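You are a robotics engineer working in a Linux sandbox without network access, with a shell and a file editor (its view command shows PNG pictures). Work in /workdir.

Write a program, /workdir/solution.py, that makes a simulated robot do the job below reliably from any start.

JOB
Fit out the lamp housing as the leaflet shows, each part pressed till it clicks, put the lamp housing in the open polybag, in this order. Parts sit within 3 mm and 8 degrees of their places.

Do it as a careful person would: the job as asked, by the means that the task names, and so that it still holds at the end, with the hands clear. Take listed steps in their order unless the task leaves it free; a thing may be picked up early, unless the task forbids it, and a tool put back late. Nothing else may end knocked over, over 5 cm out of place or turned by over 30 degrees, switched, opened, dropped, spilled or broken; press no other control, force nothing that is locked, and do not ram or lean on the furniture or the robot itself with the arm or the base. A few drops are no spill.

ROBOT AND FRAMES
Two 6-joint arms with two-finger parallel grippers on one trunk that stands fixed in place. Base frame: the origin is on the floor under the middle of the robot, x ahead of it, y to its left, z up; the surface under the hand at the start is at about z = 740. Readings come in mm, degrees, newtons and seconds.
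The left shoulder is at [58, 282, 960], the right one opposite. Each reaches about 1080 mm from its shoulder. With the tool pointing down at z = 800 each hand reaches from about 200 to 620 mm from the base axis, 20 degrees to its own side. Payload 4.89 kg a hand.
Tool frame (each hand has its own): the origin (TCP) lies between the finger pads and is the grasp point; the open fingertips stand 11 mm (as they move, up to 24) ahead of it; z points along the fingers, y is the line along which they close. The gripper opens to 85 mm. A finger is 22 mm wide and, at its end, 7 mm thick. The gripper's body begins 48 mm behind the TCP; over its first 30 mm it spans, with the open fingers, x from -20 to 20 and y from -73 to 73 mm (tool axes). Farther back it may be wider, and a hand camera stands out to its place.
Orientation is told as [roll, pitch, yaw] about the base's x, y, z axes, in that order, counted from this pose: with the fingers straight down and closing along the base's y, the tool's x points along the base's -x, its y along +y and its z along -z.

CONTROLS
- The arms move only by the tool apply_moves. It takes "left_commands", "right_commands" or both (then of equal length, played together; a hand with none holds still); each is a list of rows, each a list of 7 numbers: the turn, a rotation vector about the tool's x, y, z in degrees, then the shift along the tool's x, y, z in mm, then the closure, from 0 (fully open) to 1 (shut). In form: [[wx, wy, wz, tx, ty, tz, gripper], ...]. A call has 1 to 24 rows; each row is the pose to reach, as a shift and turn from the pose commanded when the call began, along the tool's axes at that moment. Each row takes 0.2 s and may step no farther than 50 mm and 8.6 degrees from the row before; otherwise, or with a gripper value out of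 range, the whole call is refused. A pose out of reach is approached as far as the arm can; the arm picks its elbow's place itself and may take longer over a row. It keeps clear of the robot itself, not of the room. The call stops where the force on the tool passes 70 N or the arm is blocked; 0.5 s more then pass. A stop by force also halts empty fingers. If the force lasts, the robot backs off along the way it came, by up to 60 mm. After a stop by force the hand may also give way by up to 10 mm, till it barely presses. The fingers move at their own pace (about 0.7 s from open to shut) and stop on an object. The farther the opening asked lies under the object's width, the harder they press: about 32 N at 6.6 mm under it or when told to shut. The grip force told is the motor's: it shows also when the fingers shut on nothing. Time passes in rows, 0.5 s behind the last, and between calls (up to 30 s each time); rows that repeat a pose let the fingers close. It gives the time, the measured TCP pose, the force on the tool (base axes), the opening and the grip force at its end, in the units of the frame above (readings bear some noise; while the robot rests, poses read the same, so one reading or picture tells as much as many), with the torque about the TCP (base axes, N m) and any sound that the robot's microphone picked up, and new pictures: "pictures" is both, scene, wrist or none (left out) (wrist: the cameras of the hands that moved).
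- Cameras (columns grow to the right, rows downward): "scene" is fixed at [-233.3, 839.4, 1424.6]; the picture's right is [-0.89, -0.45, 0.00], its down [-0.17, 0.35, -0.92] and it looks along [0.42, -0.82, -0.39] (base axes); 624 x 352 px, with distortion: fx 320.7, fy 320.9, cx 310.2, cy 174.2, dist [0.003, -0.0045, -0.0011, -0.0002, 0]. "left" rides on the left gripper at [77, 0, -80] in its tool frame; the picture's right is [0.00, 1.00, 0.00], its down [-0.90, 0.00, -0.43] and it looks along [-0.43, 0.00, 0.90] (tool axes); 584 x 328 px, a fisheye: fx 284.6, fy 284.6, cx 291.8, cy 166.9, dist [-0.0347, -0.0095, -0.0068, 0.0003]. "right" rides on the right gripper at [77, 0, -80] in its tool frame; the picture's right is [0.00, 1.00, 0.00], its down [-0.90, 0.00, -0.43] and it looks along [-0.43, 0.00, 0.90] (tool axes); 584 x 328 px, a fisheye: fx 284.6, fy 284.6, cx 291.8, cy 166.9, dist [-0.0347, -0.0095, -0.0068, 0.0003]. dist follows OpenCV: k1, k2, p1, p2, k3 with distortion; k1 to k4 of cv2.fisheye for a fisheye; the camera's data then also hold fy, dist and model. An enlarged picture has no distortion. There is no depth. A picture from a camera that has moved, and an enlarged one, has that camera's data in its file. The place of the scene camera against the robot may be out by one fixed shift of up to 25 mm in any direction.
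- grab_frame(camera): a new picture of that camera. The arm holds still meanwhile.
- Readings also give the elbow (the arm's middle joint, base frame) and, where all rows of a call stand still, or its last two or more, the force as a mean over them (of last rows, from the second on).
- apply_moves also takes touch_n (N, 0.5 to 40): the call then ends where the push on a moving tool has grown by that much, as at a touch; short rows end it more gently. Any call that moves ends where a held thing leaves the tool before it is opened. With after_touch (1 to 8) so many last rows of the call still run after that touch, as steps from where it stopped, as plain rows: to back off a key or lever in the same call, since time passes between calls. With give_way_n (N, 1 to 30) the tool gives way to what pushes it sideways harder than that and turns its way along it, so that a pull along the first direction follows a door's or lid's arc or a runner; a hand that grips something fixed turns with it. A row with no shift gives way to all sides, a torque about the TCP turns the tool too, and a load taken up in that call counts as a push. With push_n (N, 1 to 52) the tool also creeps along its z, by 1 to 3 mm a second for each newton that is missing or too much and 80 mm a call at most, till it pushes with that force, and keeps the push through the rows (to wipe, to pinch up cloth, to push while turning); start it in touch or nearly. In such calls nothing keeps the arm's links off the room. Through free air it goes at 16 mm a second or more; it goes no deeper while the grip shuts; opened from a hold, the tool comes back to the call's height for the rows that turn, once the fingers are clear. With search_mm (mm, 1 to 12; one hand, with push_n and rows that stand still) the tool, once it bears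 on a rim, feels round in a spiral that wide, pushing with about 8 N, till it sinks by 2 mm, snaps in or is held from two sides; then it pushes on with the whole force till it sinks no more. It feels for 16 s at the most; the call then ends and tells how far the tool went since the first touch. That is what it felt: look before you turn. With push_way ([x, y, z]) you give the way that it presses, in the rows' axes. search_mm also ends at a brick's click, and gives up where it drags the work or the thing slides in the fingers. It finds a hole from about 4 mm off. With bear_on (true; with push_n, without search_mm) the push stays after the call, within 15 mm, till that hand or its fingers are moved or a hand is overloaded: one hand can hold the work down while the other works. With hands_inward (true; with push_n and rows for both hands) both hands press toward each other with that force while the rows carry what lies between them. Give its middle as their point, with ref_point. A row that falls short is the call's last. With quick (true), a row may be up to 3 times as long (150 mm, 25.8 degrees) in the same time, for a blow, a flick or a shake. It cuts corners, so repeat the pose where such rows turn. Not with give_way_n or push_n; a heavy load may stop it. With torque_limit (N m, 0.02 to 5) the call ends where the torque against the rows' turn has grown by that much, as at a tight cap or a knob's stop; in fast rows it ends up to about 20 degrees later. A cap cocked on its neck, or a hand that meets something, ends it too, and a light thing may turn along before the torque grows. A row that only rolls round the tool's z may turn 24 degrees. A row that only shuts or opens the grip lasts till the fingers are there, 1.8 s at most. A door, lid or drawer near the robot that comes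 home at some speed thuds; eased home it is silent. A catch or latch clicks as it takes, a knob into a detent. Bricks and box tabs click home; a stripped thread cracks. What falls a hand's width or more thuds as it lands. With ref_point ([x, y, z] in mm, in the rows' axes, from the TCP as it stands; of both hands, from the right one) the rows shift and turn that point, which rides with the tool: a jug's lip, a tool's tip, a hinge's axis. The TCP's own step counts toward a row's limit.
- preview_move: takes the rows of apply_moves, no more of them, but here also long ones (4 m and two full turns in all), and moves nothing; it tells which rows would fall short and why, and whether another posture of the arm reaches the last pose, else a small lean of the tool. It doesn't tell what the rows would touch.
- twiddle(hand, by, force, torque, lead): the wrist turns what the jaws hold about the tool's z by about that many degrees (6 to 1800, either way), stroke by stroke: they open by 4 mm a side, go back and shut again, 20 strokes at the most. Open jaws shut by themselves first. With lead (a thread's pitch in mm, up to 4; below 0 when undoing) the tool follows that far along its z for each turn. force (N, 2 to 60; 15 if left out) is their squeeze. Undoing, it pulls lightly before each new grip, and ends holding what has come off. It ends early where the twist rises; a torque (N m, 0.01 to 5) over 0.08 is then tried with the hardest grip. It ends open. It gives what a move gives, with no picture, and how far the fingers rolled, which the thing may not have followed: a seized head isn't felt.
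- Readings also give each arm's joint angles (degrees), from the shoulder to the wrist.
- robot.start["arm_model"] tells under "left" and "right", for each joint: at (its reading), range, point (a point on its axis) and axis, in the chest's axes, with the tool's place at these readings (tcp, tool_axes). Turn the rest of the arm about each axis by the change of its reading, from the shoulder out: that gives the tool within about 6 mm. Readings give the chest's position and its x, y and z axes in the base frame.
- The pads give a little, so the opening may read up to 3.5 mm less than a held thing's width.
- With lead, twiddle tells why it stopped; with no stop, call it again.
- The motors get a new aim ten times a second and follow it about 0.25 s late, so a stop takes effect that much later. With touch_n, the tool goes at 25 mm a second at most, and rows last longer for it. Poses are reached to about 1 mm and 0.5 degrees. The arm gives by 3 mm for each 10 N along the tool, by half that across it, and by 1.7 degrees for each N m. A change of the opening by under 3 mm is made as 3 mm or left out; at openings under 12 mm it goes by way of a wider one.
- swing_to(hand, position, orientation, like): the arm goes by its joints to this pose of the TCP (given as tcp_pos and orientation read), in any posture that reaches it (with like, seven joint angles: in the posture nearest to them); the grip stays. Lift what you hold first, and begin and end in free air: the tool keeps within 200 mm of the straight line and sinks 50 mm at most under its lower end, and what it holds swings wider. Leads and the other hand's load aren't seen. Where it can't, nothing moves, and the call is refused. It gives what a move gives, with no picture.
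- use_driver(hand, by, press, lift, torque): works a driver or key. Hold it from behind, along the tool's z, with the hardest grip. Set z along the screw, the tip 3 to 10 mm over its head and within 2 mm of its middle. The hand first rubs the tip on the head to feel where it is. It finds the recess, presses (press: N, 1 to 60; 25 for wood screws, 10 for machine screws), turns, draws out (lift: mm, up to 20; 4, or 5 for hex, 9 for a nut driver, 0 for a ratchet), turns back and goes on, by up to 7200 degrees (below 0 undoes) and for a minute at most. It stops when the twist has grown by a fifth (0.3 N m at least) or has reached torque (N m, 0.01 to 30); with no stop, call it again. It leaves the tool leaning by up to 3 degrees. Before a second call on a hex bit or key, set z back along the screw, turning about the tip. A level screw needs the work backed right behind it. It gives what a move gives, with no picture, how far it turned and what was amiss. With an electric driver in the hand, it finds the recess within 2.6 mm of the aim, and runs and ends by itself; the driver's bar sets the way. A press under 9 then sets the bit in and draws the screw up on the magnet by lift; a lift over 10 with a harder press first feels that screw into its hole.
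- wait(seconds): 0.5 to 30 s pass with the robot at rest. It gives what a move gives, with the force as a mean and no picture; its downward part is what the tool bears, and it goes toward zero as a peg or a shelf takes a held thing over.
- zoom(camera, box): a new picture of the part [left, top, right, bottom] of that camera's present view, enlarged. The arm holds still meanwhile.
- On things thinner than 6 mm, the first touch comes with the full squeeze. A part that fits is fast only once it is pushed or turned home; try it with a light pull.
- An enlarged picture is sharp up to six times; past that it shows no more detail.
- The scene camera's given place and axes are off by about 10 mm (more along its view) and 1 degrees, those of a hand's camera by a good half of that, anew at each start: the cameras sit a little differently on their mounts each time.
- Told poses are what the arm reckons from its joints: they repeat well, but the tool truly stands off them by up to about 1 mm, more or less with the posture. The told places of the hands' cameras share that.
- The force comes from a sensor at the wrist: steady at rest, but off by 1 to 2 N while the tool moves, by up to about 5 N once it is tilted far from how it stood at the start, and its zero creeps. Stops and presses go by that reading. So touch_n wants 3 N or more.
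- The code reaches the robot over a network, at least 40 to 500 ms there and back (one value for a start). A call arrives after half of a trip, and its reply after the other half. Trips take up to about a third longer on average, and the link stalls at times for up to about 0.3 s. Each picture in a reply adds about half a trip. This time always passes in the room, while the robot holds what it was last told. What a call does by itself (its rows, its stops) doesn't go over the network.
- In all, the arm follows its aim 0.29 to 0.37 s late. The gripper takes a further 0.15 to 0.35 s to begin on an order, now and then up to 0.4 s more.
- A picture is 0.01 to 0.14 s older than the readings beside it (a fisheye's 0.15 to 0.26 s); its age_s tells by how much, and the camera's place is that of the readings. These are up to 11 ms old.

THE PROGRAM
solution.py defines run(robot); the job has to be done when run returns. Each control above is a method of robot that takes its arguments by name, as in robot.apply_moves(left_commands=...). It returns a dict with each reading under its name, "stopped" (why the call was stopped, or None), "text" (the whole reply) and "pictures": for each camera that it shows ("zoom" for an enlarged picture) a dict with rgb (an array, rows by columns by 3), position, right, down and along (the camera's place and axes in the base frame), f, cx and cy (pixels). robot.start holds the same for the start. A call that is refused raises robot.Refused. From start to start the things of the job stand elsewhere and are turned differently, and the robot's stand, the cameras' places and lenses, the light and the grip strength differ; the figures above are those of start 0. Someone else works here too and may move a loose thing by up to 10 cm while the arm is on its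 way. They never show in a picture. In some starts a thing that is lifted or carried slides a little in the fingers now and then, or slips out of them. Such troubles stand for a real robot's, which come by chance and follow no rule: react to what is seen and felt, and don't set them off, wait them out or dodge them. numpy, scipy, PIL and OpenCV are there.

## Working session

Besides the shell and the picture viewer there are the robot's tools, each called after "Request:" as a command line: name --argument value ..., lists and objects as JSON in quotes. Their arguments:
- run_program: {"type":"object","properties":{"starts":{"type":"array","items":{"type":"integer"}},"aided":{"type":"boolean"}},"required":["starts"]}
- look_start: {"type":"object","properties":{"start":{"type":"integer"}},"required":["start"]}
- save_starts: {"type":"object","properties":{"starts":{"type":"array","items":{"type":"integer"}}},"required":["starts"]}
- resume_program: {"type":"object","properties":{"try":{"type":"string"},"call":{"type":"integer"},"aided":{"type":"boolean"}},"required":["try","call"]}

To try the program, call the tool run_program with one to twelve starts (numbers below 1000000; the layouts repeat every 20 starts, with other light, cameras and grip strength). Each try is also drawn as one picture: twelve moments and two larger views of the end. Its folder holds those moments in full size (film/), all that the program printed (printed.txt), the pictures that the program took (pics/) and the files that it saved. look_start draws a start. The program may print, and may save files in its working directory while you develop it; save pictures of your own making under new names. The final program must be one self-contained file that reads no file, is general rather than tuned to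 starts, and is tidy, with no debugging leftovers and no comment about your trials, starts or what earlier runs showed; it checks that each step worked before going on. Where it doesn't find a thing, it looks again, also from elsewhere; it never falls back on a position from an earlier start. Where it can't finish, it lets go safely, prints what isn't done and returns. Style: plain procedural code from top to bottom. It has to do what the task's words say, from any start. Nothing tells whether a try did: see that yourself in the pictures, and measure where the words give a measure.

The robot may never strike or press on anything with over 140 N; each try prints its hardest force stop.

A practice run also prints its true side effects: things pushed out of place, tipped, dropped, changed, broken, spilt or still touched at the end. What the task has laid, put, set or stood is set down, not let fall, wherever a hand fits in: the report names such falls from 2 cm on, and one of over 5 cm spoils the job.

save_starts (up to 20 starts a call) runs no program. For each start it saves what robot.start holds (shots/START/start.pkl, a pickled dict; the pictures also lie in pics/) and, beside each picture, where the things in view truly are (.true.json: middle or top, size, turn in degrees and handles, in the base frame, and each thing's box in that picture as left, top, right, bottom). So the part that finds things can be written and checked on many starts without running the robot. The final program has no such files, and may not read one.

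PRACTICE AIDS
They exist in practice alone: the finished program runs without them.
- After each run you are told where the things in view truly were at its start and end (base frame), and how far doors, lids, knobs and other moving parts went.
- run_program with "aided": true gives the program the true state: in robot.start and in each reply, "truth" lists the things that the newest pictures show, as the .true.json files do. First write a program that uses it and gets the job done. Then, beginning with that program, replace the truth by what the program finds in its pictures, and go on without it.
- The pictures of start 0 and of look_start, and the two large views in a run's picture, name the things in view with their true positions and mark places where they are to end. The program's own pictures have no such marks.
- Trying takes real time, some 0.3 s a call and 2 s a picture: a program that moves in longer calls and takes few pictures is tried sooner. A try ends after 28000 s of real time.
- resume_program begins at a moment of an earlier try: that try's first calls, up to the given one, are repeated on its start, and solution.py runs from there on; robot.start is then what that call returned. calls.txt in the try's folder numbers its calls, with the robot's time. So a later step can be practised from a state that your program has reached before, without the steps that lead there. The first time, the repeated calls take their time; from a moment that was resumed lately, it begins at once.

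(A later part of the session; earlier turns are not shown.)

```bash
cd /workdir && cat dev/tr.sh dev/br.sh dev/t25.py dev/load.py; python3 dev/t42.py 51
```

```text
#!/bin/sh
# tr.sh RUN START [from] [to] : compact trace
grep -v "so far" runs/0$1_start$2/trace.txt | awk -v a=${3:-0} -v b=${4:-99999} '$1+0>=a && $1+0<=b' | sed -e 's/array(//g; s/\])/]/g; s/  */ /g; s/\[ /[/g; s/ \]/]/g; s/; the commanded pose is now the measured one//' | awk '/lower/{sub(/F \[.*\] touch/,"");sub(/ *[0-9.]* lower/,"");printf "%s", $0; l=1; next} {if(l)print ""; l=0; print}' | cut -c1-${W:-220}
#!/bin/sh
# brief trace: br.sh RUN START from to
sh dev/tr.sh $1 $2 ${3:-0} ${4:-99999} | grep -v -E "^ *[0-9.]* (take o|housing True|press |! .*snap)" | sed -e 's/ call [0-9]*//; s/views \[\([0-9]*\),[^]]*\]/v\1/; s/open +10 //; s/pose //; s/plan //' | cut -c1-${W:-120}
# why no plan: t25.py RUN:START:view
import sys
args=sys.argv[1:]; sys.argv=sys.argv[:1]
exec(open('dev/ev.py').read().split('def show')[0])
ims=[]
for a in args:
    r,s,n=map(int,a.split(':')); L=getlog(r,s)
    what,kind,ns,part,sc,P,snap=[e for e in L['events'] if e[0]=='pose' and n in e[2]][0]; restore(snap)
    bench.update({k:(np.float32(v) if k in('tones','quality') else v) for k,v in L['bench'].items()}); keep=dict(obstacles); read_map()
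    final=dict(obstacles); obstacles.clear(); obstacles.update(keep)
    print(a,kind,part['name'],P[:3,3],'housing',things['housing'][:2,3])
    m=np.uint8(np.clip(np.dstack([bench['tones'][...,2]*100+128,bench['tones'][...,2]*100+128,bench['tones'][...,2]*100+128-200*bench['tones'][...,0]]),0,255)); m[bench['quality']==0]=0
    for k,hs in obstacles.items():
        if k=='table': continue
        for h in hs: cv2.polylines(m,[cv2.convexHull(np.int32((h.points[:,:2]-bench['middle'][:2,3]+MAP_HALF)[:,::-1]))],True,(0,255,0) if k==part['name'] else (0,0,255))
    c=np.int32(P[:2,3]-bench['middle'][:2,3]+MAP_HALF); ims.append(cv2.resize(m[c[0]-150:c[0]+150,c[1]-150:c[1]+150][::-1,::-1],None,fx=1.6,fy=1.6))
    ims.append(cv2.resize(bgr(view(L,ns[0]-1)),(480,480)))
    res=[]
    for w,h in product(ways_to_hold(kind,P),HANDS):
        T=w['pose']@w['grip']
        if spare_reach(h,T)<4: continue
        pts=gripper_points(round(w['opening'])); mm,rr=arm_balls(h,T)
        gaps={k:min(gap_to_obstacles(apply(T,pts),[o for o in obstacles if o!=k])-4*(pts[:,2]<-14)) for k in obstacles if k!=part['name']}
        k=min(gaps,key=gaps.get); res.append((round(gaps[k],1),k,round((gap_to_obstacles(mm,most=110)-rr).min()),round(w['cost'],1),h))
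    res.sort(key=lambda r:-min(r[0],r[2])); print(len(res),[tuple(map(str,r)) for r in res[:3]])
    t0=time.time(); w=plan_move(kind,part,P,dict(enumerate(SEATS[kind])),'left',0); print('plan',None if w is None else (w['hand'],w['cost']),time.time()-t0)
montage(ims,4 if len(ims)>2 else 2,.8)
for w in []:
    if w['opening']-w['width']<9: continue
    lying=shift(-w['pose'][:3,3])@levelled(w['pose']); goal=set_on(TABLE,kind,lying@w['tipped']); pts=gripper_points(round(w['opening']))
    low=lambda T: (apply(T,pts)[:,2]-4*(pts[:,2]<-14)).min()-TABLE
    A,B=w['pose']@w['grip'],goal@w['grip']
    print('cost %.1f tilt %.0f low %.1f | tipped tilt %.0f low %.1f'%(w['cost'],angle_between(A[:3,2],-UP),low(A),angle_between(B[:3,2],-UP),low(B)+2),['%.1f'%strain(h,w,w['pose'],[part['name']]) for h in HANDS],[best_spot(h,w,dict(enumerate(SEATS[kind])))[0].__round__(1) for h in HANDS])
w=plan_move(kind,part,P,dict(enumerate(SEATS[kind])),'left',0); Q=set_on(740,kind,w['goal']@inv(w['tipped'])@w['settled']); del obstacles[part['name']]
t0=time.time(); w=plan_move(kind,{'name':''},Q,dict(enumerate(SEATS[kind])),w['next hand'],0); print('then',w['cost'],norm(rotation_vector(w['tipped'])),time.time()-t0)
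import sys,pickle,subprocess,importlib.util,numpy as np,cv2,glob
subprocess.run('cat /workdir/src/[a-z]_*.py > /tmp/clean.py',shell=True)
spec=importlib.util.spec_from_file_location('S','/tmp/clean.py');S=importlib.util.module_from_spec(spec);spec.loader.exec_module(S)
np.set_printoptions(precision=1,suppress=True)
def load(d):
    L=pickle.load(open(d+'/log.pkl','rb'))
    restore(L['snap']); return L
def restore(snap):
    S.things.clear(); S.things.update(snap['things']); S.cameras.update(snap['cameras']); S.obstacles.clear()
    for k,v in snap['obstacles'].items(): S.obstacles[k]=[S.ConvexHull(p) for p in v]
def view(L,n): return dict(L['views'][n],rgb=cv2.imdecode(L['views'][n]['rgb'],1))
051:170
051:171 takefail:clip takefail:clip takefail:clip takefail:clip takefail:clip takefail:clip takefail:clip slip:housing(r180,z200,t107) search housing RISK
051:172 slip:clip(r385,z64,t2) NO PLAN slip:clip(r299,z80,t3) NO PLAN NO PLAN NO PLAN SPREAD SPREAD RISK takefail:clip RISK NO VIEWPOINT SPREAD SPREAD SPREAD shift4 SPREAD SPREAD shift4 NO VIEWPOINT RISK SPREAD SPREAD SPREAD SPREAD SPREAD NO VIEWPOINT SPREAD
051:173 slip:housing(r152,z202,t118) search housing
051:174 slip:clip(r265,z80,t3)
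051:175
051:176 slip:clip(r18,z150,t4) STRAY SPREAD SPREAD slip:clip(r142,z125,t4) pressfail:clip slip:housing(r37,z180,t112) search housing
051:177 slip:clip(r206,z57,t12) slip:clip(r149,z149,t6) slip:clip(r172,z80,t4) moved:cover
051:178 takefail:clip slip:grommet(r269,z121,t3)
051:179
051:180 moved:grommet
051:181
```

```bash
cd /workdir && cat src/a_head.py src/b_shapes.py src/c_arm.py
```

```text
"""Fits out the lamp housing as the leaflet shows, then sets it down in the open polybag.

Lengths are in mm and angles in degrees. A pose is a 4 x 4 matrix, in the base frame unless said otherwise.
"""
from functools import lru_cache
from itertools import product

import cv2
import numpy as np
from numpy.linalg import inv, norm
from scipy.optimize import least_squares
from scipy.spatial import ConvexHull
from scipy.spatial.transform import Rotation

X, Y, UP = np.eye(3)
TABLE = 740.0
HANDS = ("left", "right")
# The ways in which a fit may move a pose: each row is a shift and a turn.
FREE = np.eye(6)
SLIDING = FREE[[0, 1, 5]]

readings = {}   # the newest readings of the robot
jaws = {}       # hand: the opening last asked for
loads = {}      # hand: the corners of the part that it holds, in the tool's frame
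cameras = {}    # hand: the data of its camera
things = {}     # name: pose of what has been found
bench = {}      # the map of the bench top
obstacles = {}  # name: the convex pieces of a body to keep clear of
fitted = {}     # kind: the convex pieces of the parts fitted so far, in the housing's frame
clicks = []     # True for each part heard to snap in, False for each heard to pop out again


# ---------------------------------------------------------------- geometry

def unit(vector):
    return np.asarray(vector, float) / norm(vector)


def shift(*offset):
    pose = np.eye(4)
    pose[:3, 3] = np.hstack(offset)
    return pose


def turn(axis, degrees):
    pose = np.eye(4)
    pose[:3, :3] = Rotation.from_rotvec(unit(axis) * degrees, degrees=True).as_matrix()
    return pose


def frame(origin, y, z):
    pose = shift(origin)
    pose[:3, :3] = np.c_[np.cross(y, z), y, z]
    return pose


def apply(pose, points):
    return np.asarray(points, float) @ pose[:3, :3].T + pose[:3, 3]


def rotation_vector(pose):
    return Rotation.from_matrix(pose[:3, :3]).as_rotvec(degrees=True)


def heading(vector):
    return np.degrees(np.arctan2(vector[1], vector[0]))


def angle_between(a, b):
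    return np.degrees(np.arccos(np.clip(unit(a) @ unit(b), -1, 1)))


def box(xs, ys, zs):
    return np.array(list(product(xs, ys, zs)), float)


def prism(profile, *ys):
    return np.array([(x, y, z) for x, z in profile for y in ys], float)


def circle(radius, corners=24):
    angles = np.arange(corners) * 2 * np.pi / corners
    return radius * np.c_[np.cos(angles), np.sin(angles)]


def lathe(*rings):
    """A round body from (radius, height) pairs."""
    return np.array([(x, y, z) for radius, z in rings for x, y in circle(radius)])


def rounded_box(length, width, height, radius):
    """A box about its middle, with rounded edges."""
    bulge = [radius * unit(way) for way in product((0, 1), repeat=3) if any(way)]
    corner = np.array([length, width, height]) / 2 - radius + bulge
    return np.vstack([corner * signs for signs in product((-1, 1), repeat=3)])


# ---------------------------------------------------------------- shapes of the things, as lists of convex pieces

# The clip is drawn as fitted: origin between its lugs, x outward. FLAT lays it lugs down about its middle.
FLAT = shift(-16.1, 0, -0.4) @ turn(Y, -48.5)
CLIP_SIDES = [(circle(3.35, 10), 5.1), ([(1, 3), (2.9, 3), (14.5, -11.3), (10.7, -14), (3.05, -1.6)], 5.6),
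              ([(14.5, -11.3), (19.15, -22.8), (16.75, -24.2), (10.7, -14)], 5.6)]
CLIP_BLADE = [[(3.05, -1.6), (4.4, -0.7), (12, -13.2), (10.7, -14)],
              [(10.7, -14), (12, -13.2), (18.55, -23.15), (19.85, -25.5), (19.55, -27.7), (16.75, -24.2)],
              [(19.85, -25.5), (23.05, -27.1), (21.55, -28.25), (19.55, -27.7)]]
CLIP = ([prism(profile, side * inner, side * 6.9) for side in (-1, 1) for profile, inner in CLIP_SIDES]
        + [prism(profile, -6.9, 6.9) for profile in CLIP_BLADE])

# Each part has its origin in its middle and z up as it stands ready to be taken.
SHAPES = {
    "clip": [apply(FLAT, piece) for piece in CLIP],
    "grommet": [lathe((4.8, -9.25), (4.8, -4)), lathe((9, -4.25), (9, 7.2), (7, 9.25))],
    "block": [rounded_box(30, 20, 16, 1.2)],
    "cover": [rounded_box(42, 32, 22, 2.5)],
    "driver": [rounded_box(66, 32, 22, 2)],
}
GROMMET_TILTS = (0, 50, 90, 180)  # it rests on its stem, on stem and head, on its side or on its head
SIZES = {kind: np.ptp(np.vstack(pieces), axis=0) for kind, pieces in SHAPES.items()}

# The housing's frame has its origin on the axis, level with the screw heads, and the lifting tab toward -y.
HOUSING_HEIGHT = 69.8
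SCREWS = box((-13.5, 13.5), (-66.8, 66.8), (0,))
BOSSES = box((-33,), (-34, 34), (0,))
HOUSING = [lathe((86, -40), (86, -35)), lathe((76, -35), (73, 0.5)), box((-50, 50), (-42, 34), (0, 24.5))]
SEATS = {
    "clip": [turn(UP, side) @ shift(66.8, 0, -3.8) @ inv(FLAT) for side in (90, -90)],
    "grommet": [shift(0, 0, 3) @ turn(UP, 90)],
    "block": [shift(-34, 0, 8.2) @ turn(UP, 90)],
    "cover": [shift(-34, 0, 11.2) @ turn(UP, 90)],
    "driver": [shift(33, 0, 11.2) @ turn(UP, -90)],
}
TAB_THICKNESS = 2.5
TAB = box((-14, 14), (-47, -36), (-3, 24.5))
FITTINGS = [TAB] + [box((-18, 18), (side * 61, side * 73), (-8, 0)) for side in (-1, 1)]
TAB_GRIP = shift(0, -40, 29.4) @ turn(Y, 180)
HOUSING_CLOSELY = [HOUSING[0], lathe((76, -35), (73, -2)), TAB,
                   box((-47, -21), (-18, 18), (-3, 3.8)), box((14, 52), (-36, 36), (-3, 3.8))]
NEST = [box((-53, 53), (-92, 92), (-70, -40)), box((-14, 14), (-119, 119), (-70, -65))]

# The leaflet's frame has its origin in the middle of its front edge, with x toward the back.
LEAFLET = [np.vstack([box((0, 193), (-210, 210), (0,)), box((96,), (-210, 210), (265,))])]
BAG = [box((-115, 115), (-115, 115), (0, 110))]
FLARED_BAG = [np.vstack([box((-half, half), (-half, half), (z,)) for half, z in ((110, 0), (127, 100), (127, 121))])]
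BOARD = [box((-32, 32), (-75, 75), (0, 7.8))]
STEEL_TABS = [box((-9, 14), (side * 75, side * 97), (0, 2)) for side in (-1, 1)]
RACK = (BOARD + STEEL_TABS + [lathe((5, 0), (5, 5)) + (2.5, y, 0) for y in (-87, 87)]
        + [box(xs, (y - 5, y + 5), (0, top)) for xs, top in (((7, 22), 34), ((-20, -15.5), 10)) for y in (-50, 0)]
        + [lathe((8, 0), (8, 17)) + (3, 50, 0)])
BODIES = {"housing": HOUSING, "nest": NEST, "leaflet": LEAFLET, "bag": BAG, "rack": RACK}
LARGE = ("housing", "nest", "leaflet", "bag")


# ---------------------------------------------------------------- the arms: reach and room

def tool_pose(hand):
    pose = shift(readings[hand + "_tcp_pos"])
    pose[:3, :3] = Rotation.from_euler("xyz", readings[hand + "_orientation"], degrees=True).as_matrix()
    return pose @ turn(Y, 180)


def arm_base(hand):
    return np.array([60, 420 if hand == "left" else -420, 960])


def other_than(hand):
    return "right" if hand == "left" else "left"


def parking(hand):
    return shift(400, 1.1 * arm_base(hand)[1], TABLE + 400) @ turn(Y, 180)


def wrist_of(hand, position, z):
    """The wrist's middle, the level direction in which the arm points and the axis of the wrist's middle joint."""
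    wrist = position - 242 * z
    span = wrist - arm_base(hand)
    aim = np.radians(heading(span)) + np.sign(arm_base(hand)[1]) * np.arcsin(min(1, 134 / norm(span[:2])))
    ahead = np.array([np.cos(aim), np.sin(aim), 0])
    return wrist, ahead, unit(np.cross(z, np.cross(UP, ahead)))


def spin_of(hand, pose):
    """The last joint's angle; at 0 the camera is on the robot's side of the tool."""
    link = wrist_of(hand, pose[:3, 3], pose[:3, 2])[2]
    return np.degrees(np.arctan2(link @ pose[:3, 1], -link @ pose[:3, 0]))


def spare_reach(hand, pose):
    """How far the arm is from being stretched out at this pose; below 0 if it cannot take the pose."""
    wrist, ahead, link = wrist_of(hand, pose[:3, 3], pose[:3, 2])
    span = wrist - 100 * link - arm_base(hand)
    crowds_other = norm((wrist - parking(other_than(hand))[:3, 3])[:2]) < 230
    if crowds_other or abs(spin_of(hand, pose)) > 163 or span @ ahead < 200 or pose[2, 2] > -0.25:
        return -1
    return 808 - np.hypot(span @ ahead, span[2])


def tip_depth(opening):
    """How far the fingertips stand ahead of the TCP."""
    return np.interp(opening, [16, 28.5, 40.6, 55.4, 70.6, 85], [24.2, 23.6, 22.3, 20, 16.2, 10.8])


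def finger_shape(opening):
    tip, half = tip_depth(opening), opening / 2
    blocks = [(11, 0, 7, 0, 37.5), (7.5, 7, 13.5, 6, 40), (15, 0, 30, 38, 56)]
    return [box((-x, x), (side * (half + y0), side * (half + y1)), (tip - z0, tip - z1))
            for side in (-1, 1) for x, y0, y1, z0, z1 in blocks]


def palm_shape(opening):
    half = max(62, opening / 2 + 32)
    return [box((-20, 20), (-half, half), (-32, -80)), box((-38, 38), (-42, 42), (-80, -190)),
            box((38, 99), (-22, 22), (-76, -115)), box((-51, -28), (-22, 22), (-80, -120))]


def skin(corners, spacing):
    """Points on the surface of a box."""
    low, high = corners.min(0), corners.max(0)
    points = box(*[np.linspace(a, b, int((b - a) / spacing) + 2) for a, b in zip(low, high)])
    return points[((points == low) | (points == high)).any(1)]


@lru_cache(None)
def gripper_points(opening):
    return np.vstack([skin(piece, 8) for piece in finger_shape(opening)]
                     + [skin(piece, 15) for piece in palm_shape(opening)])


def add_obstacle(name, pieces, pose):
    obstacles[name] = [ConvexHull(apply(pose, piece)) for piece in pieces]


def note(name, pose):
    things[name] = pose
    add_obstacle(name, BODIES[name], pose)


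def gap_to_obstacles(points, ignore=(), most=40):
    """For each point its distance from the nearest obstacle, or a little less."""
    gap = np.full(len(points), float(most))
    for name, hulls in obstacles.items():
        for hull in hulls if name not in ignore else ():
            boxed = np.maximum(hull.min_bound - points, points - hull.max_bound).max(1)
            near = boxed < gap
            if near.any():
                planes = (points[near] @ hull.equations[:, :3].T + hull.equations[:, 3]).max(1)
                gap[near] = np.minimum(gap[near], np.maximum(planes, boxed[near]))
    return gap


def arm_balls(hand, pose):
    """The middles and radii of balls that hold the wrist and the forearm."""
    wrist, ahead, link = wrist_of(hand, pose[:3, 3], pose[:3, 2])
    joint = wrist - 100 * link
    end = joint + np.sign(arm_base(hand)[1]) * 127 * np.cross(UP, ahead)
    span = end - arm_base(hand)
    bend = np.arccos(np.clip((span @ span + 392 ** 2 - 425 ** 2) / (2 * 392 * norm(span)), -1, 1))
    slope = bend - np.arctan2(span[2], span @ ahead)
    forearm = end + np.outer((70, 140, 210, 280), np.sin(slope) * UP - np.cos(slope) * ahead)
    return np.vstack([wrist, joint, end, forearm]), np.array([64, 64, 74, 54, 54, 54, 58])


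def room(hand, pose, opening, ignore=()):
    """The least gap between the obstacles and the arm with its load; 4 mm less behind the fingers."""
    points = np.vstack([gripper_points(round(opening)), loads.get(hand, np.zeros(3))])
    middles, radii = arm_balls(hand, pose)
    return min((gap_to_obstacles(apply(pose, points), ignore) - 4 * (points[:, 2] < -14)).min(),
               (gap_to_obstacles(middles, most=110) - radii).min())


# ---------------------------------------------------------------- the arms: moves

def play(robot, hand, steps, **options):
    """One call of apply_moves; the steps are poses in the frame of the tool."""
    closure = float(np.clip(1 - jaws[hand] / 85, 0, 1))
    rows = [[*map(float, rotation_vector(step)), *map(float, step[:3, 3]), closure] for step in steps]
    reply = robot.apply_moves(**{hand + "_commands": rows}, **options)
    readings.update(reply)
    clicks.extend(sound == "snap" for sound in ("snap", "pop") if sound in reply["text"])
    return reply


def way_between(hand, start, goal, stride):
    """Poses along the straight line, with the wrist turning the way that its joint allows."""
    spins = spin_of(hand, start), spin_of(hand, goal)
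    count = int(max(norm(goal[:3, 3] - start[:3, 3]) / stride, norm(rotation_vector(inv(start) @ goal)) / 7)) + 1
    while True:
        way = [start]
        for share in np.arange(1, count + 1) / count:
            blend = (1 - share) * start + share * goal
            position, z = blend[:3, 3], unit(blend[:3, 2])
            x = -apply(turn(z, spins[0] + share * (spins[1] - spins[0])), wrist_of(hand, position, z)[2])
            way.append(frame(position, np.cross(z, x), z))
        if max(norm(rotation_vector(inv(a) @ b)) for a, b in zip(way, way[1:])) < 8:
            return way
        count += 1 + count // 6


def move(robot, hand, *goals, stride=45, rest=1, **options):
    """Goes through the goals in straight lines. Returns why the robot stopped short, or None."""
    way = [tool_pose(hand)]
    for goal in goals:
        if len(way) == 1 or not np.allclose(goal, way[-1]):
            way += way_between(hand, way[-1], goal, stride)[1:]
    way += [way[-1]] * rest
    for first in range(0, len(way) - 1, 24):
        reply = play(robot, hand, [inv(way[first]) @ pose for pose in way[first + 1:first + 25]], **options)
        if reply["stopped"]:
            return reply["stopped"]
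    return None


def set_jaws(robot, hand, opening):
    jaws[hand] = opening
    play(robot, hand, [np.eye(4)] * 2)


def raised(pose, height):
    """The pose, lifted so that the TCP is at least this high over the table."""
    return shift(0, 0, max(0, TABLE + height - pose[2, 3])) @ pose


def risks(hand, route):
    """For poses along the route, how much each lacks in room, in reach and, with a load, in bench beneath it."""
    ends = route[0], route[-1]
    reach = min(0, *(spare_reach(hand, end) for end in ends)) - 5
    for a, b in zip(route, route[1:]):
        for pose in () if np.allclose(a, b) else way_between(hand, a, b, 25)[1:]:
            margin = min(20, *(norm(pose[:3, 3] - end[:3, 3]) / 3 for end in ends))
            risk = max(0, margin - room(hand, pose, readings[hand + "_opening"])) ** 2
            if hand in loads:
                risk += max(0, min(100, *map(inland, ends)) - 5 - inland(pose)) / 4
            yield risk + max(0, reach - spare_reach(hand, pose))


def best_route(hand, goal):
    """The lowest route to the goal that runs no risks, or else the one that runs the least."""
    start, best, least = tool_pose(hand), None, np.inf
    for rank, (height, back) in enumerate(product((0, 80, 115, 150, 200, 270), (0, 60, 150))):
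        route, cost = [shift(-back, 0, 0) @ raised(pose, height) for pose in (start, goal)] + [goal], rank / 4
        for risk in risks(hand, [start] + route):
            cost += risk
            if cost >= least:
                break
        if cost < least:
            best, least = route, cost
    return best


def travel(robot, hand, goal, rest=1):
    return move(robot, hand, *best_route(hand, goal), stride=25 if hand in loads else 45, rest=rest)


def park(robot, hand):
    if norm(tool_pose(hand)[:3, 3] - parking(hand)[:3, 3]) > 10:
        travel(robot, hand, parking(hand), rest=0)


def go_to(robot, hand, goal):
    """Travels to the goal with the other arm out of the way."""
    park(robot, other_than(hand))
    return travel(robot, hand, goal, rest=2)


def lower(robot, hand, goal, *heights):
    """Sinks to these heights over the goal, correcting the aim at each, until something is touched."""
    for height in heights:
        stopped = move(robot, hand, shift(0, 0, height) @ goal, stride=2.5, touch_n=3.5)
        if stopped:
            return stopped
    return None


def rise(robot, hand, height):
    return move(robot, hand, shift(0, 0, height) @ tool_pose(hand), stride=12)


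def height_over(hand, goal):
    return tool_pose(hand)[2, 3] - goal[2, 3]
```

```bash
cd /workdir && cat src/i_plan.py src/j_search.py
```

```text
# ---------------------------------------------------------------- planning the next move of a part

HOVER = 40


def grip(kind, top, closing, lean, slide, low):
    """The tool's pose in the frame of a part that lies with the given side up.

    The wrist leans about the closing axis, the middle of the fingertips is slid toward the side that the wrist
    leans to, and their lowest corner stays low mm over the part's bottom.
    """
    z = -apply(turn(closing, lean), top)
    height = low + 11 * abs(np.sin(np.radians(lean))) - SIZES[kind] @ abs(top) / 2
    tips = slide * np.cross(closing, top) + height * top
    return frame(tips - tip_depth(SIZES[kind] @ abs(closing)) * z, closing, z)


def fitting_holds(kind):
    """Grips that leave the part's lower side free to enter its seat."""
    if kind == "clip":
        return [{"cost": 0, "grip": grip(kind, UP, Y, -23.5, 6.9, 1)}]
    low = {"grommet": 8.5, "block": 7}.get(kind, 8)
    return [{"cost": abs(lean) / 6, "grip": grip(kind, UP, X, lean, -lean / 6, low - abs(lean) / 12)}
            for lean in (0, -12, 12)]


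def rolling_holds(kind, top):
    """Grips to roll the part toward upright: it is let go when tipped, and settles by itself from there."""
    holds = []
    end_over = Y if kind == "clip" else X
    for axis in [end_over, -end_over] if top @ UP else [np.cross(UP, top)]:
        height, across = SIZES[kind] @ abs(top), SIZES[kind] @ abs(np.cross(axis, top))
        if kind != "clip":
            inset = min(height, across, 22) - 9.5
            ways = [(-42, inset - across / 2, height - inset - 7.4, 85, 90)]
        elif top @ UP:
            ways = [(lean, 0, low, 108, 180) for low in (1, 2.2) for lean in (-61, -45, -53)]
        else:
            ways = [(lean, slide, low, roll, 90) for low in (1, 2.2)
                    for lean, slide, roll in ((0, -4.9, 50), (-10, -4.7, 54), (10, -5, 48))]
        holds += [{"cost": 4 + rank / 3, "grip": grip(kind, top, axis, lean, slide, low),
                   "tipped": turn(axis, roll), "settled": turn(axis, full)}
                  for rank, (lean, slide, low, roll, full) in enumerate(ways)]
    return holds


def carrying_holds(kind, top):
    """Grips to move the part as it lies to where there is more room."""
    holds = []
    for closing in np.eye(3)[top == 0]:
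        across, lowest = SIZES[kind] @ abs(np.cross(closing, top)), max(1, SIZES[kind] @ abs(top) - 15)
        stances = [(lean, low) for lean in (0, -25, 25) for low in (lowest, lowest + 2.5)]
        for (lean, low), slide in product(stances + [(lean, 1) for lean in (-45, 45, -60, 60)], range(-24, 25, 6)):
            if abs(slide) < across / 2 + 3:
                holds.append({"cost": 12 + (lean / 25) ** 2 + abs(slide) / 8 + abs(low - lowest) / 2 + 20 / across,
                              "grip": grip(kind, top, closing, lean, slide - np.clip(lean / 4, -7, 7), low),
                              "tipped": np.eye(4), "settled": np.eye(4)})
    return holds


def can_set_down(way):
    """Whether the gripper stays above the bench when the part is set down from this hold."""
    tool = set_on(0, way["kind"], levelled(way["pose"]) @ way["tipped"]) @ way["grip"]
    points = gripper_points(round(way["opening"]))
    return (apply(tool, points)[:, 2] - 4 * (points[:, 2] < -14)).min() > -1.7


def ways_to_hold(kind, pose, carrying=True):
    """All holds on a part at this pose, each with the camera on either side, the cheapest first."""
    top = top_of(pose)
    if top @ UP < 1:
        holds = rolling_holds(kind, top)
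    else:
        holds = fitting_holds(kind) if angle_between(pose[2, :3], UP) < 7 else []
    if carrying:
        holds += carrying_holds(kind, top)
    ways = []
    twists = range(0, 360, 20) if kind == "grommet" and top @ UP else (0,)
    for hold, twist, spin, (margin, extra) in product(holds, twists, (0, 180), ((5, 0), (2.5, 2))):
        width = SIZES[kind] @ abs(hold["grip"][:3, 1])
        ways.append(dict(hold, kind=kind, pose=pose @ turn(UP, twist), grip=hold["grip"] @ turn(UP, spin),
                         body=np.vstack(SHAPES[kind]), width=width, opening=width + 2 * margin,
                         cost=hold["cost"] + extra))
    return sorted((way for way in ways if "tipped" not in way or can_set_down(way)), key=lambda way: way["cost"])


def strain(hand, way, pose, ignore=()):
    """How awkward it is to hold the part this way at this pose; infinite if it cannot be done."""
    tool = pose @ way["grip"]
    reach = min(spare_reach(hand, tool), spare_reach(hand, shift(0, 0, HOVER) @ tool))
    if reach < 4 or any(room(hand, tool, way[width], ignore) < 0.3 for width in ("opening", "width")):
        return np.inf
    return max(0, 4 - room(hand, shift(0, 0, 4) @ tool, way["opening"], ignore)) + max(0, 25 - reach) / 10


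def best_seat(hand, way, seats):
    """The strain of the easiest of the seats for a part held this way, its number, and the part's place in it."""
    twists = (0,) if way["kind"] in ("clip", "driver") else (0, 180)
    places = [(number, seat @ turn(UP, twist)) for number, seat in seats.items() for twist in twists]
    return min(((strain(hand, way, things["housing"] @ place, ["housing"]), number, place) for number, place in places),
               key=lambda entry: entry[0])


def free_spots():
    """Bare places on the bench as (cost, point), the best first."""
    points, space = map_points()[::25, ::25].reshape(-1, 3), bench["space"][::25, ::25].ravel()
    costs = np.maximum(0, 55 - space) / 8 + norm(points - things["housing"][:3, 3], axis=1) / 200
    costs += np.maximum(0, 160 - bench["inland"][::25, ::25].ravel()) / 40 + np.maximum(0, points[:, 0] - 700) / 100
    costs += 100 * (space < 30)
    spots = []
    for index in np.argsort(costs)[:np.sum(costs < 100)]:
        if all(norm(points[index] - point) > 40 for _, point in spots):
            spots.append((costs[index], points[index]))
    return spots[:24]


def next_step(kind, pose, seats):
    """The cost of the next step from this pose without carrying the part again, and the hand for it."""
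    best = (np.inf, None)
    for way, hand in product(ways_to_hold(kind, pose, carrying=False), HANDS):
        if way["cost"] < best[0]:
            cost = way["cost"] + strain(hand, way, way["pose"])
            if cost < best[0] and "tipped" not in way:
                cost += best_seat(hand, way, seats)[0]
            best = min(best, (cost, hand), key=lambda entry: entry[0])
    return best


def best_spot(hand, way, seats):
    """Where to set down a part held this way: the cost, the part's pose then, and the hand to take it next."""
    kind, lying = way["kind"], shift(-way["pose"][:3, 3]) @ levelled(way["pose"])
    least = 0 if top_of(lying @ way["settled"]) @ UP == 1 else 4
    best = (np.inf, None, hand)
    for (cost, point), swing in product(free_spots(), range(0, 360, 30)):
        if cost + least + 0.5 >= best[0]:
            break
        place = shift(point) @ turn(UP, swing) @ lying
        goal = set_on(TABLE, kind, place @ way["tipped"])
        cost += strain(hand, way, shift(0, 0, 2) @ goal)
        if cost + least < best[0]:
            onward, next_hand = next_step(kind, set_on(TABLE, kind, place @ way["settled"]), seats)
            best = min(best, (cost + min(onward, 20), goal, next_hand or hand), key=lambda entry: entry[0])
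    return best


def plan_move(kind, part, pose, seats, seen_by, whim):
    """The best way to take the part, with its hand and its seat or spot, or None. Whim varies the choice."""
    chance = np.random.default_rng(whim)
    ways = [dict(way, hand=hand, cost=way["cost"] + 2 * (hand != seen_by) + whim * chance.random())
            for way, hand in product(ways_to_hold(kind, pose), HANDS)]
    best, least = None, np.inf
    for way in sorted(ways, key=lambda way: way["cost"]):
        cost, hand = way["cost"], way["hand"]
        if cost < least:
            cost += strain(hand, way, way["pose"], [part["name"]])
        if cost < least and "tipped" not in way:
            extra, way["number"], way["seat"] = best_seat(hand, way, seats)
            cost += extra
        if cost < least and "tipped" in way:
            _, way["goal"], way["next hand"] = best_spot(hand, way, seats)
        if cost < least and ("seat" in way or way["goal"] is not None):
            best, least = way, cost
    return best


def patch_grips(part):
    """Grips on a patch of the map whose parts are not made out; those on a narrow, even stretch cost least."""
    ways = []
    for swing in range(0, 360, 10):
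        pose = shift(part["middle"][:2], part["floor"]) @ turn(UP, swing)
        body = apply(inv(pose), part["ground"]) * (1, 1, 0)
        for x, lean in product(np.arange(body[:, 0].min(), body[:, 0].max(), 4), (0, -30, 30)):
            along, across, _ = body[abs(body[:, 0] - x) < 13].T
            length, width = np.ptp(along) + 1, np.ptp(across) + 1
            z = -apply(turn(Y, lean), UP)
            tips = np.array([x - lean / 4, across.min() + width / 2, 1.5 + abs(lean) / 5])
            ways.append({"pose": pose, "grip": frame(tips - tip_depth(width / 2) * z, Y, z), "body": body[::20],
                         "width": width, "opening": width + 10,
                         "cost": (width - length + abs(lean)) / 60 - len(along) / (length * width)})
    return sorted((way for way in ways if way["opening"] < 80), key=lambda way: way["cost"])


def plan_spreading(part, whim):
    """A way to take something out of a patch of the map, with its hand and a bare spot for it, or None."""
    hands = sorted(HANDS, key=lambda hand: norm(part["middle"] - arm_base(hand)))
    for way, hand in product(patch_grips(part)[whim::3], hands):
        nothing_else_pinched = room(hand, way["pose"] @ way["grip"], 4, [part["name"]]) > 0
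        if nothing_else_pinched and strain(hand, way, way["pose"], [part["name"]]) < np.inf:
            for (_, point), swing in product(free_spots(), range(0, 360, 45)):
                goal = shift(point[:2], TABLE) @ turn(UP, swing)
                if strain(hand, way, goal) < np.inf:
                    return dict(way, hand=hand, goal=goal)
    return None


# ---------------------------------------------------------------- looking around

# Where each hand looks to map the bench: the offset from the housing, the distance and the elevation.
TILES = [("right", 0, -290, 430, 88), ("right", 120, -30, 430, 72), ("right", -120, -30, 430, 80),
         ("left", -90, 150, 400, 80), ("left", 120, 150, 400, 72),
         ("left", 120, 400, 400, 72), ("left", -90, 400, 400, 80)]
# The distance, azimuth and elevation of the views of the housing that show how a camera sits on its mount.
MOUNT_VIEWS = [(250, 0, 64), (180, 75, 60), (180, -75, 60), (180, 0, 46), (200, 20, 85)]


def find_housing(robot):
    """Finds the housing roughly, as the one large white disc on the bench."""
    for hand, x, y in (("right", 660, 0), ("left", 660, 120), ("right", 600, -200), ("left", 600, 300)):
        view = look(robot, hand, np.array([x, y, TABLE]), 1000, 480, 0, 76)
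        cool, _, light = log_colours(view).transpose(2, 0, 1)
        white = light + 1.5 * cool
        white = np.where(fingers_in(view), 0, white - np.median(white))
        likeness, pose = match(view, white, DISC, shift(x, y, TABLE + 50), 260)
        if likeness > 0.7:
            for name in ("housing", "nest"):
                note(name, shift(pose[:2, 3], TABLE + HOUSING_HEIGHT))
            return True
    return False


def photograph_bench(robot, swing=0):
    return [look(robot, hand, np.array([*(things["housing"][:2, 3] + (x, y)), TABLE]), 240, distance, swing, elevation)
            for hand, x, y, distance, elevation in TILES]


def photograph_under_housing(robot):
    places = apply(things["housing"], box((-72, 72), (0,), (7 - HOUSING_HEIGHT,)))
    return [look(robot, nearest_hand(place), place, 110, 220, 0, 56, True) for place in places]


def map_bench(views):
    """Draws the map and finds the leaflet, the bag and the rack. Returns whether all three were seen."""
    for hand in HANDS:
        colours = np.vstack([log_colours(view)[::4, ::4].reshape(-1, 3) for view in views if view["hand"] == hand])
        cameras[hand]["bench hue"] = np.median(colours[colours[:, 0] < np.percentile(colours[:, 0], 55), :2], axis=0)
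    for name, find in (("leaflet", find_leaflet), ("bag", find_bag), ("rack", find_rack)):
        things.pop(name, None)
        new_map(views)
        likeness, pose = find(views)
        if likeness < 0.55:
            return False
        note(name, pose)
    read_map()
    return True


def calibrate(robot, hand):
    """Learns the camera's true mount and the housing's exact pose. Returns whether that worked."""
    views = []
    for swing in (0, 15, -15):
        views += [look(robot, hand, things["housing"][:3, 3], 85, distance, azimuth + swing, elevation)
                  for distance, azimuth, elevation in MOUNT_VIEWS]
        guesses = [match_deck(views[-1], things["housing"], 25, range(middle - 15, middle + 15, 3))
                   for middle in range(0, 180, 30)]
        for (_, guess), twist in product(sorted(guesses, key=lambda entry: -entry[0])[:4], (0, 180)):
            pose = solve_mount(views, guess @ turn(UP, twist))
            if pose is not None:
                note("housing", pose)
                note("nest", pose)
                return True
    return False


def survey(robot):
    """Finds everything on the bench. Returns whether that worked."""
    add_obstacle("unseen", [box((500, 1600), (-700, 800), (0, 265))], shift(0, 0, TABLE))
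    if not find_housing(robot):
        return False
    add_obstacle("unseen", [box((100, 900), (-700, 800), (0, 265))], shift(things["housing"][:2, 3], TABLE))
    for swing in (0, 20, -20):
        views = photograph_bench(robot, swing)
        if map_bench(views):
            del obstacles["unseen"]
            return all(calibrate(robot, hand) for hand in HANDS) and map_bench(views)
    return False


def nearest_hand(point):
    return min(HANDS, key=lambda hand: norm(point - arm_base(hand)))


def likeliest_part(kind, search):
    """The entry of the map that is most likely a part of this kind, or None."""
    def misfit(part):
        doubts = sum(norm(part["middle"] - place) < 20 for place in search["doubts"])
        away = 0 if search["near"] is None else min(0.5, norm(part["middle"] - search["near"]) / 300)
        return 2 * part["misfits"][kind] - min(part["misfits"].values()) + 0.5 * doubts + away

    part = min(bench["parts"], key=misfit, default=None)
    return part if part and misfit(part) < 1.3 + 0.6 * search["surveys"] else None


def oddest_part(search):
    """The entry of the map that looks least like a single part, or None; those near the last sighting come first."""
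    def oddness(part):
        away = 0 if search["last"] is None else min(0.6, norm(part["middle"] - search["last"]) / 300)
        tries = sum(norm(part["middle"] - place) < 25 for place in search["spread"])
        return min(*part["misfits"].values(), 0.8) + min(part["ragged"], 0.3) - away - 0.25 * tries

    return max(bench["parts"], key=oddness, default=None)


def look_down(robot, hand, place):
    """Renews the map around a place."""
    draw_map([look(robot, hand, place, 170, 300, 0, 86)])
    read_map()


def find_part(robot, kind, search):
    """Looks for a part of this kind: first from above, then closely. Returns its entry in the map and its pose."""
    if search["near"] is None:
        part = likeliest_part(kind, search)
        if part is None:
            search["surveys"] += 1
            draw_map(photograph_bench(robot, 20 * (search["surveys"] % 3 - 1)) + photograph_under_housing(robot))
            read_map()
            return None, None
        search.update(near=part["middle"], hand=nearest_hand(part["middle"]))
    hand = search["hand"]
    look_down(robot, hand, search["near"])
    part = likeliest_part(kind, search)
    if part is None or norm(part["middle"] - search["near"]) > 130:
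        search["near"] = None
        return None, None
    swing = 30 * (len(search["doubts"]) % 3)
    views = [marked(look(robot, hand, part["middle"], 55, 180, azimuth + swing, elevation, True), kind)
             for azimuth, elevation in ((0, 86), (-55, 56), (55, 56))]
    score, pose = find_pose(kind, views, part)
    if score < (0.7 if kind == "clip" else 0.82):
        search["doubts"].append(part["middle"])
        return None, None
    search.update(near=part["middle"], last=part["middle"])
    return part, pose


def still_there(robot, hand, kind, pose):
    view = marked(photograph(robot, hand, pose[:3, 3], 55), kind)
    likeness = view["like"][silhouette(view, SHAPES[kind], pose) > 0]
    return np.sum(likeness < 0.3) <= 0.3 * np.sum(likeness >= 0)


def look_at_housing(robot, hand):
    """Measures the housing's pose anew, as it can slide on its nest. Returns whether that worked."""
    housing = things["housing"]
    pose = measure_housing([photograph(robot, hand, housing[:3, 3], 100)], housing)
    for azimuth, twist in ((0, 9), (40, 21), (-40, 60), (20, 60)):
        if pose is None:
            view = look(robot, hand, housing[:3, 3], 100, 230, azimuth, 68)
            pose = measure_housing([view], match_deck(view, housing, 30, range(-twist, twist + 1, 3))[1])
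    if pose is not None:
        note("housing", pose)
    return pose is not None


def driver_on_deck(view):
    """The places of the deck that a loose driver covers, told by its stripe."""
    blue = ramp(tones(view)[..., 0], 0.6, 1)
    likeness, pose = match(view, blue, STRIPE, things["housing"] @ shift(0, 0, 24), 60, range(-88, 90, 4))
    return apply(pose, box(range(17, 50), range(-33, 34), (0,))) if likeness > 0.6 else []


def blot_on_deck(view, kind):
    """The places of the largest patch on the deck that has the colour of this kind of part, and is no fitting."""
    plane, (x, y) = things["housing"] @ shift(0, 0, 5), plane_points(70, 70, 1)
    dark_fittings = FITTINGS + fitted["clip"] + fitted["grommet"]
    known = grown(silhouette(view, dark_fittings, things["housing"]), 13) | fingers_in(view)
    known |= grown(silhouette(view, HOUSING[:1], things["housing"]) == 0, 13)
    deck = flatten(view, np.uint8(known), plane, 70, 70, 1) == 0
    colours = flatten(view, tones(view), plane, 70, 70, 1)
    cool, _, light = (colours - np.median(colours[deck], axis=0)).transpose(2, 0, 1)
    odd = {"block": abs(cool) > 0.2, "cover": grown(shrunk(deck & (light < -0.18), 15), 15)}.get(kind, light < -0.55)
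    odd = shrunk(grown(deck & odd, 7), 7)
    _, labels, stats, _ = cv2.connectedComponentsWithStats(np.uint8(grown(shrunk(odd, 5), 5)))
    inside = labels == 1 + np.argmax([*stats[1:, cv2.CC_STAT_AREA], 0])
    return apply(plane, np.c_[x[inside], y[inside], 0 * x[inside]])


def view_of_deck(robot, hand):
    look_at_housing(robot, hand)
    return look(robot, hand, things["housing"][:3, 3], 100, 260, 0, 88)


def clip_in_seat(robot, hand, seat):
    """Whether a clip lies in this seat, told by its dark blade over the flange."""
    view = view_of_deck(robot, hand)
    blade = silhouette(view, SHAPES["clip"][-2:], things["housing"] @ seat) > 0
    deck = silhouette(view, HOUSING[1:2], things["housing"]) > 0
    return np.median(brightness(view)[blade & ~deck]) < np.median(brightness(view)[deck]) - 0.72


def stray_on_housing(robot, kind):
    """Where a loose part of this kind lies on the housing, as a list of places, or None."""
    view = view_of_deck(robot, nearest_hand(things["housing"][:3, 3]))
    places = driver_on_deck(view) if kind == "driver" else blot_on_deck(view, kind)
    return places if len(places) > 110 else None


def search_for_housing(robot, hand, swing):
    """Finds the fitted housing around its last known place, at any height and tilt. Returns whether that worked."""
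    def housing_in(view):
        return dict(view, like=np.float32(np.where(fingers_in(view), np.nan, looks_like("housing", tones(view)))))

    set_jaws(robot, hand, 85)
    guess = shift(things["housing"][:2, 3], TABLE + 30)
    view = housing_in(look(robot, hand, guess[:3, 3], 260, 400, swing, 86))
    pose = shift(0, 0, 30) @ match(view, np.nan_to_num(view["like"]), DISC, guess, 170)[1]
    note("housing", pose)
    views = [housing_in(look(robot, hand, pose[:3, 3], 125, 260, azimuth + swing, elevation))
             for azimuth, elevation in ((0, 86), (-55, 62), (55, 62))]
    pieces = HOUSING[:2] + [apply(SEATS[kind][0], SHAPES[kind][0]) for kind in ("cover", "driver")]
    pose = fit_outline(views, pieces, pose, np.geomspace(25, 2, 40), FREE[:5])
    view = max(views, key=lambda view: unit(view["told"][:3, 3] - pose[:3, 3]) @ pose[:3, 2])
    stripe = match(view, tones(view)[..., 0].copy(), STRIPE, pose @ shift(0, 0, 22), 6, range(0, 360, 2))[1]
    pose = measure_housing(views, frame(pose[:3, 3], stripe[:3, 1], stripe[:3, 2]), FREE)
    if pose is not None:
        note("housing", pose)
    return pose is not None
```

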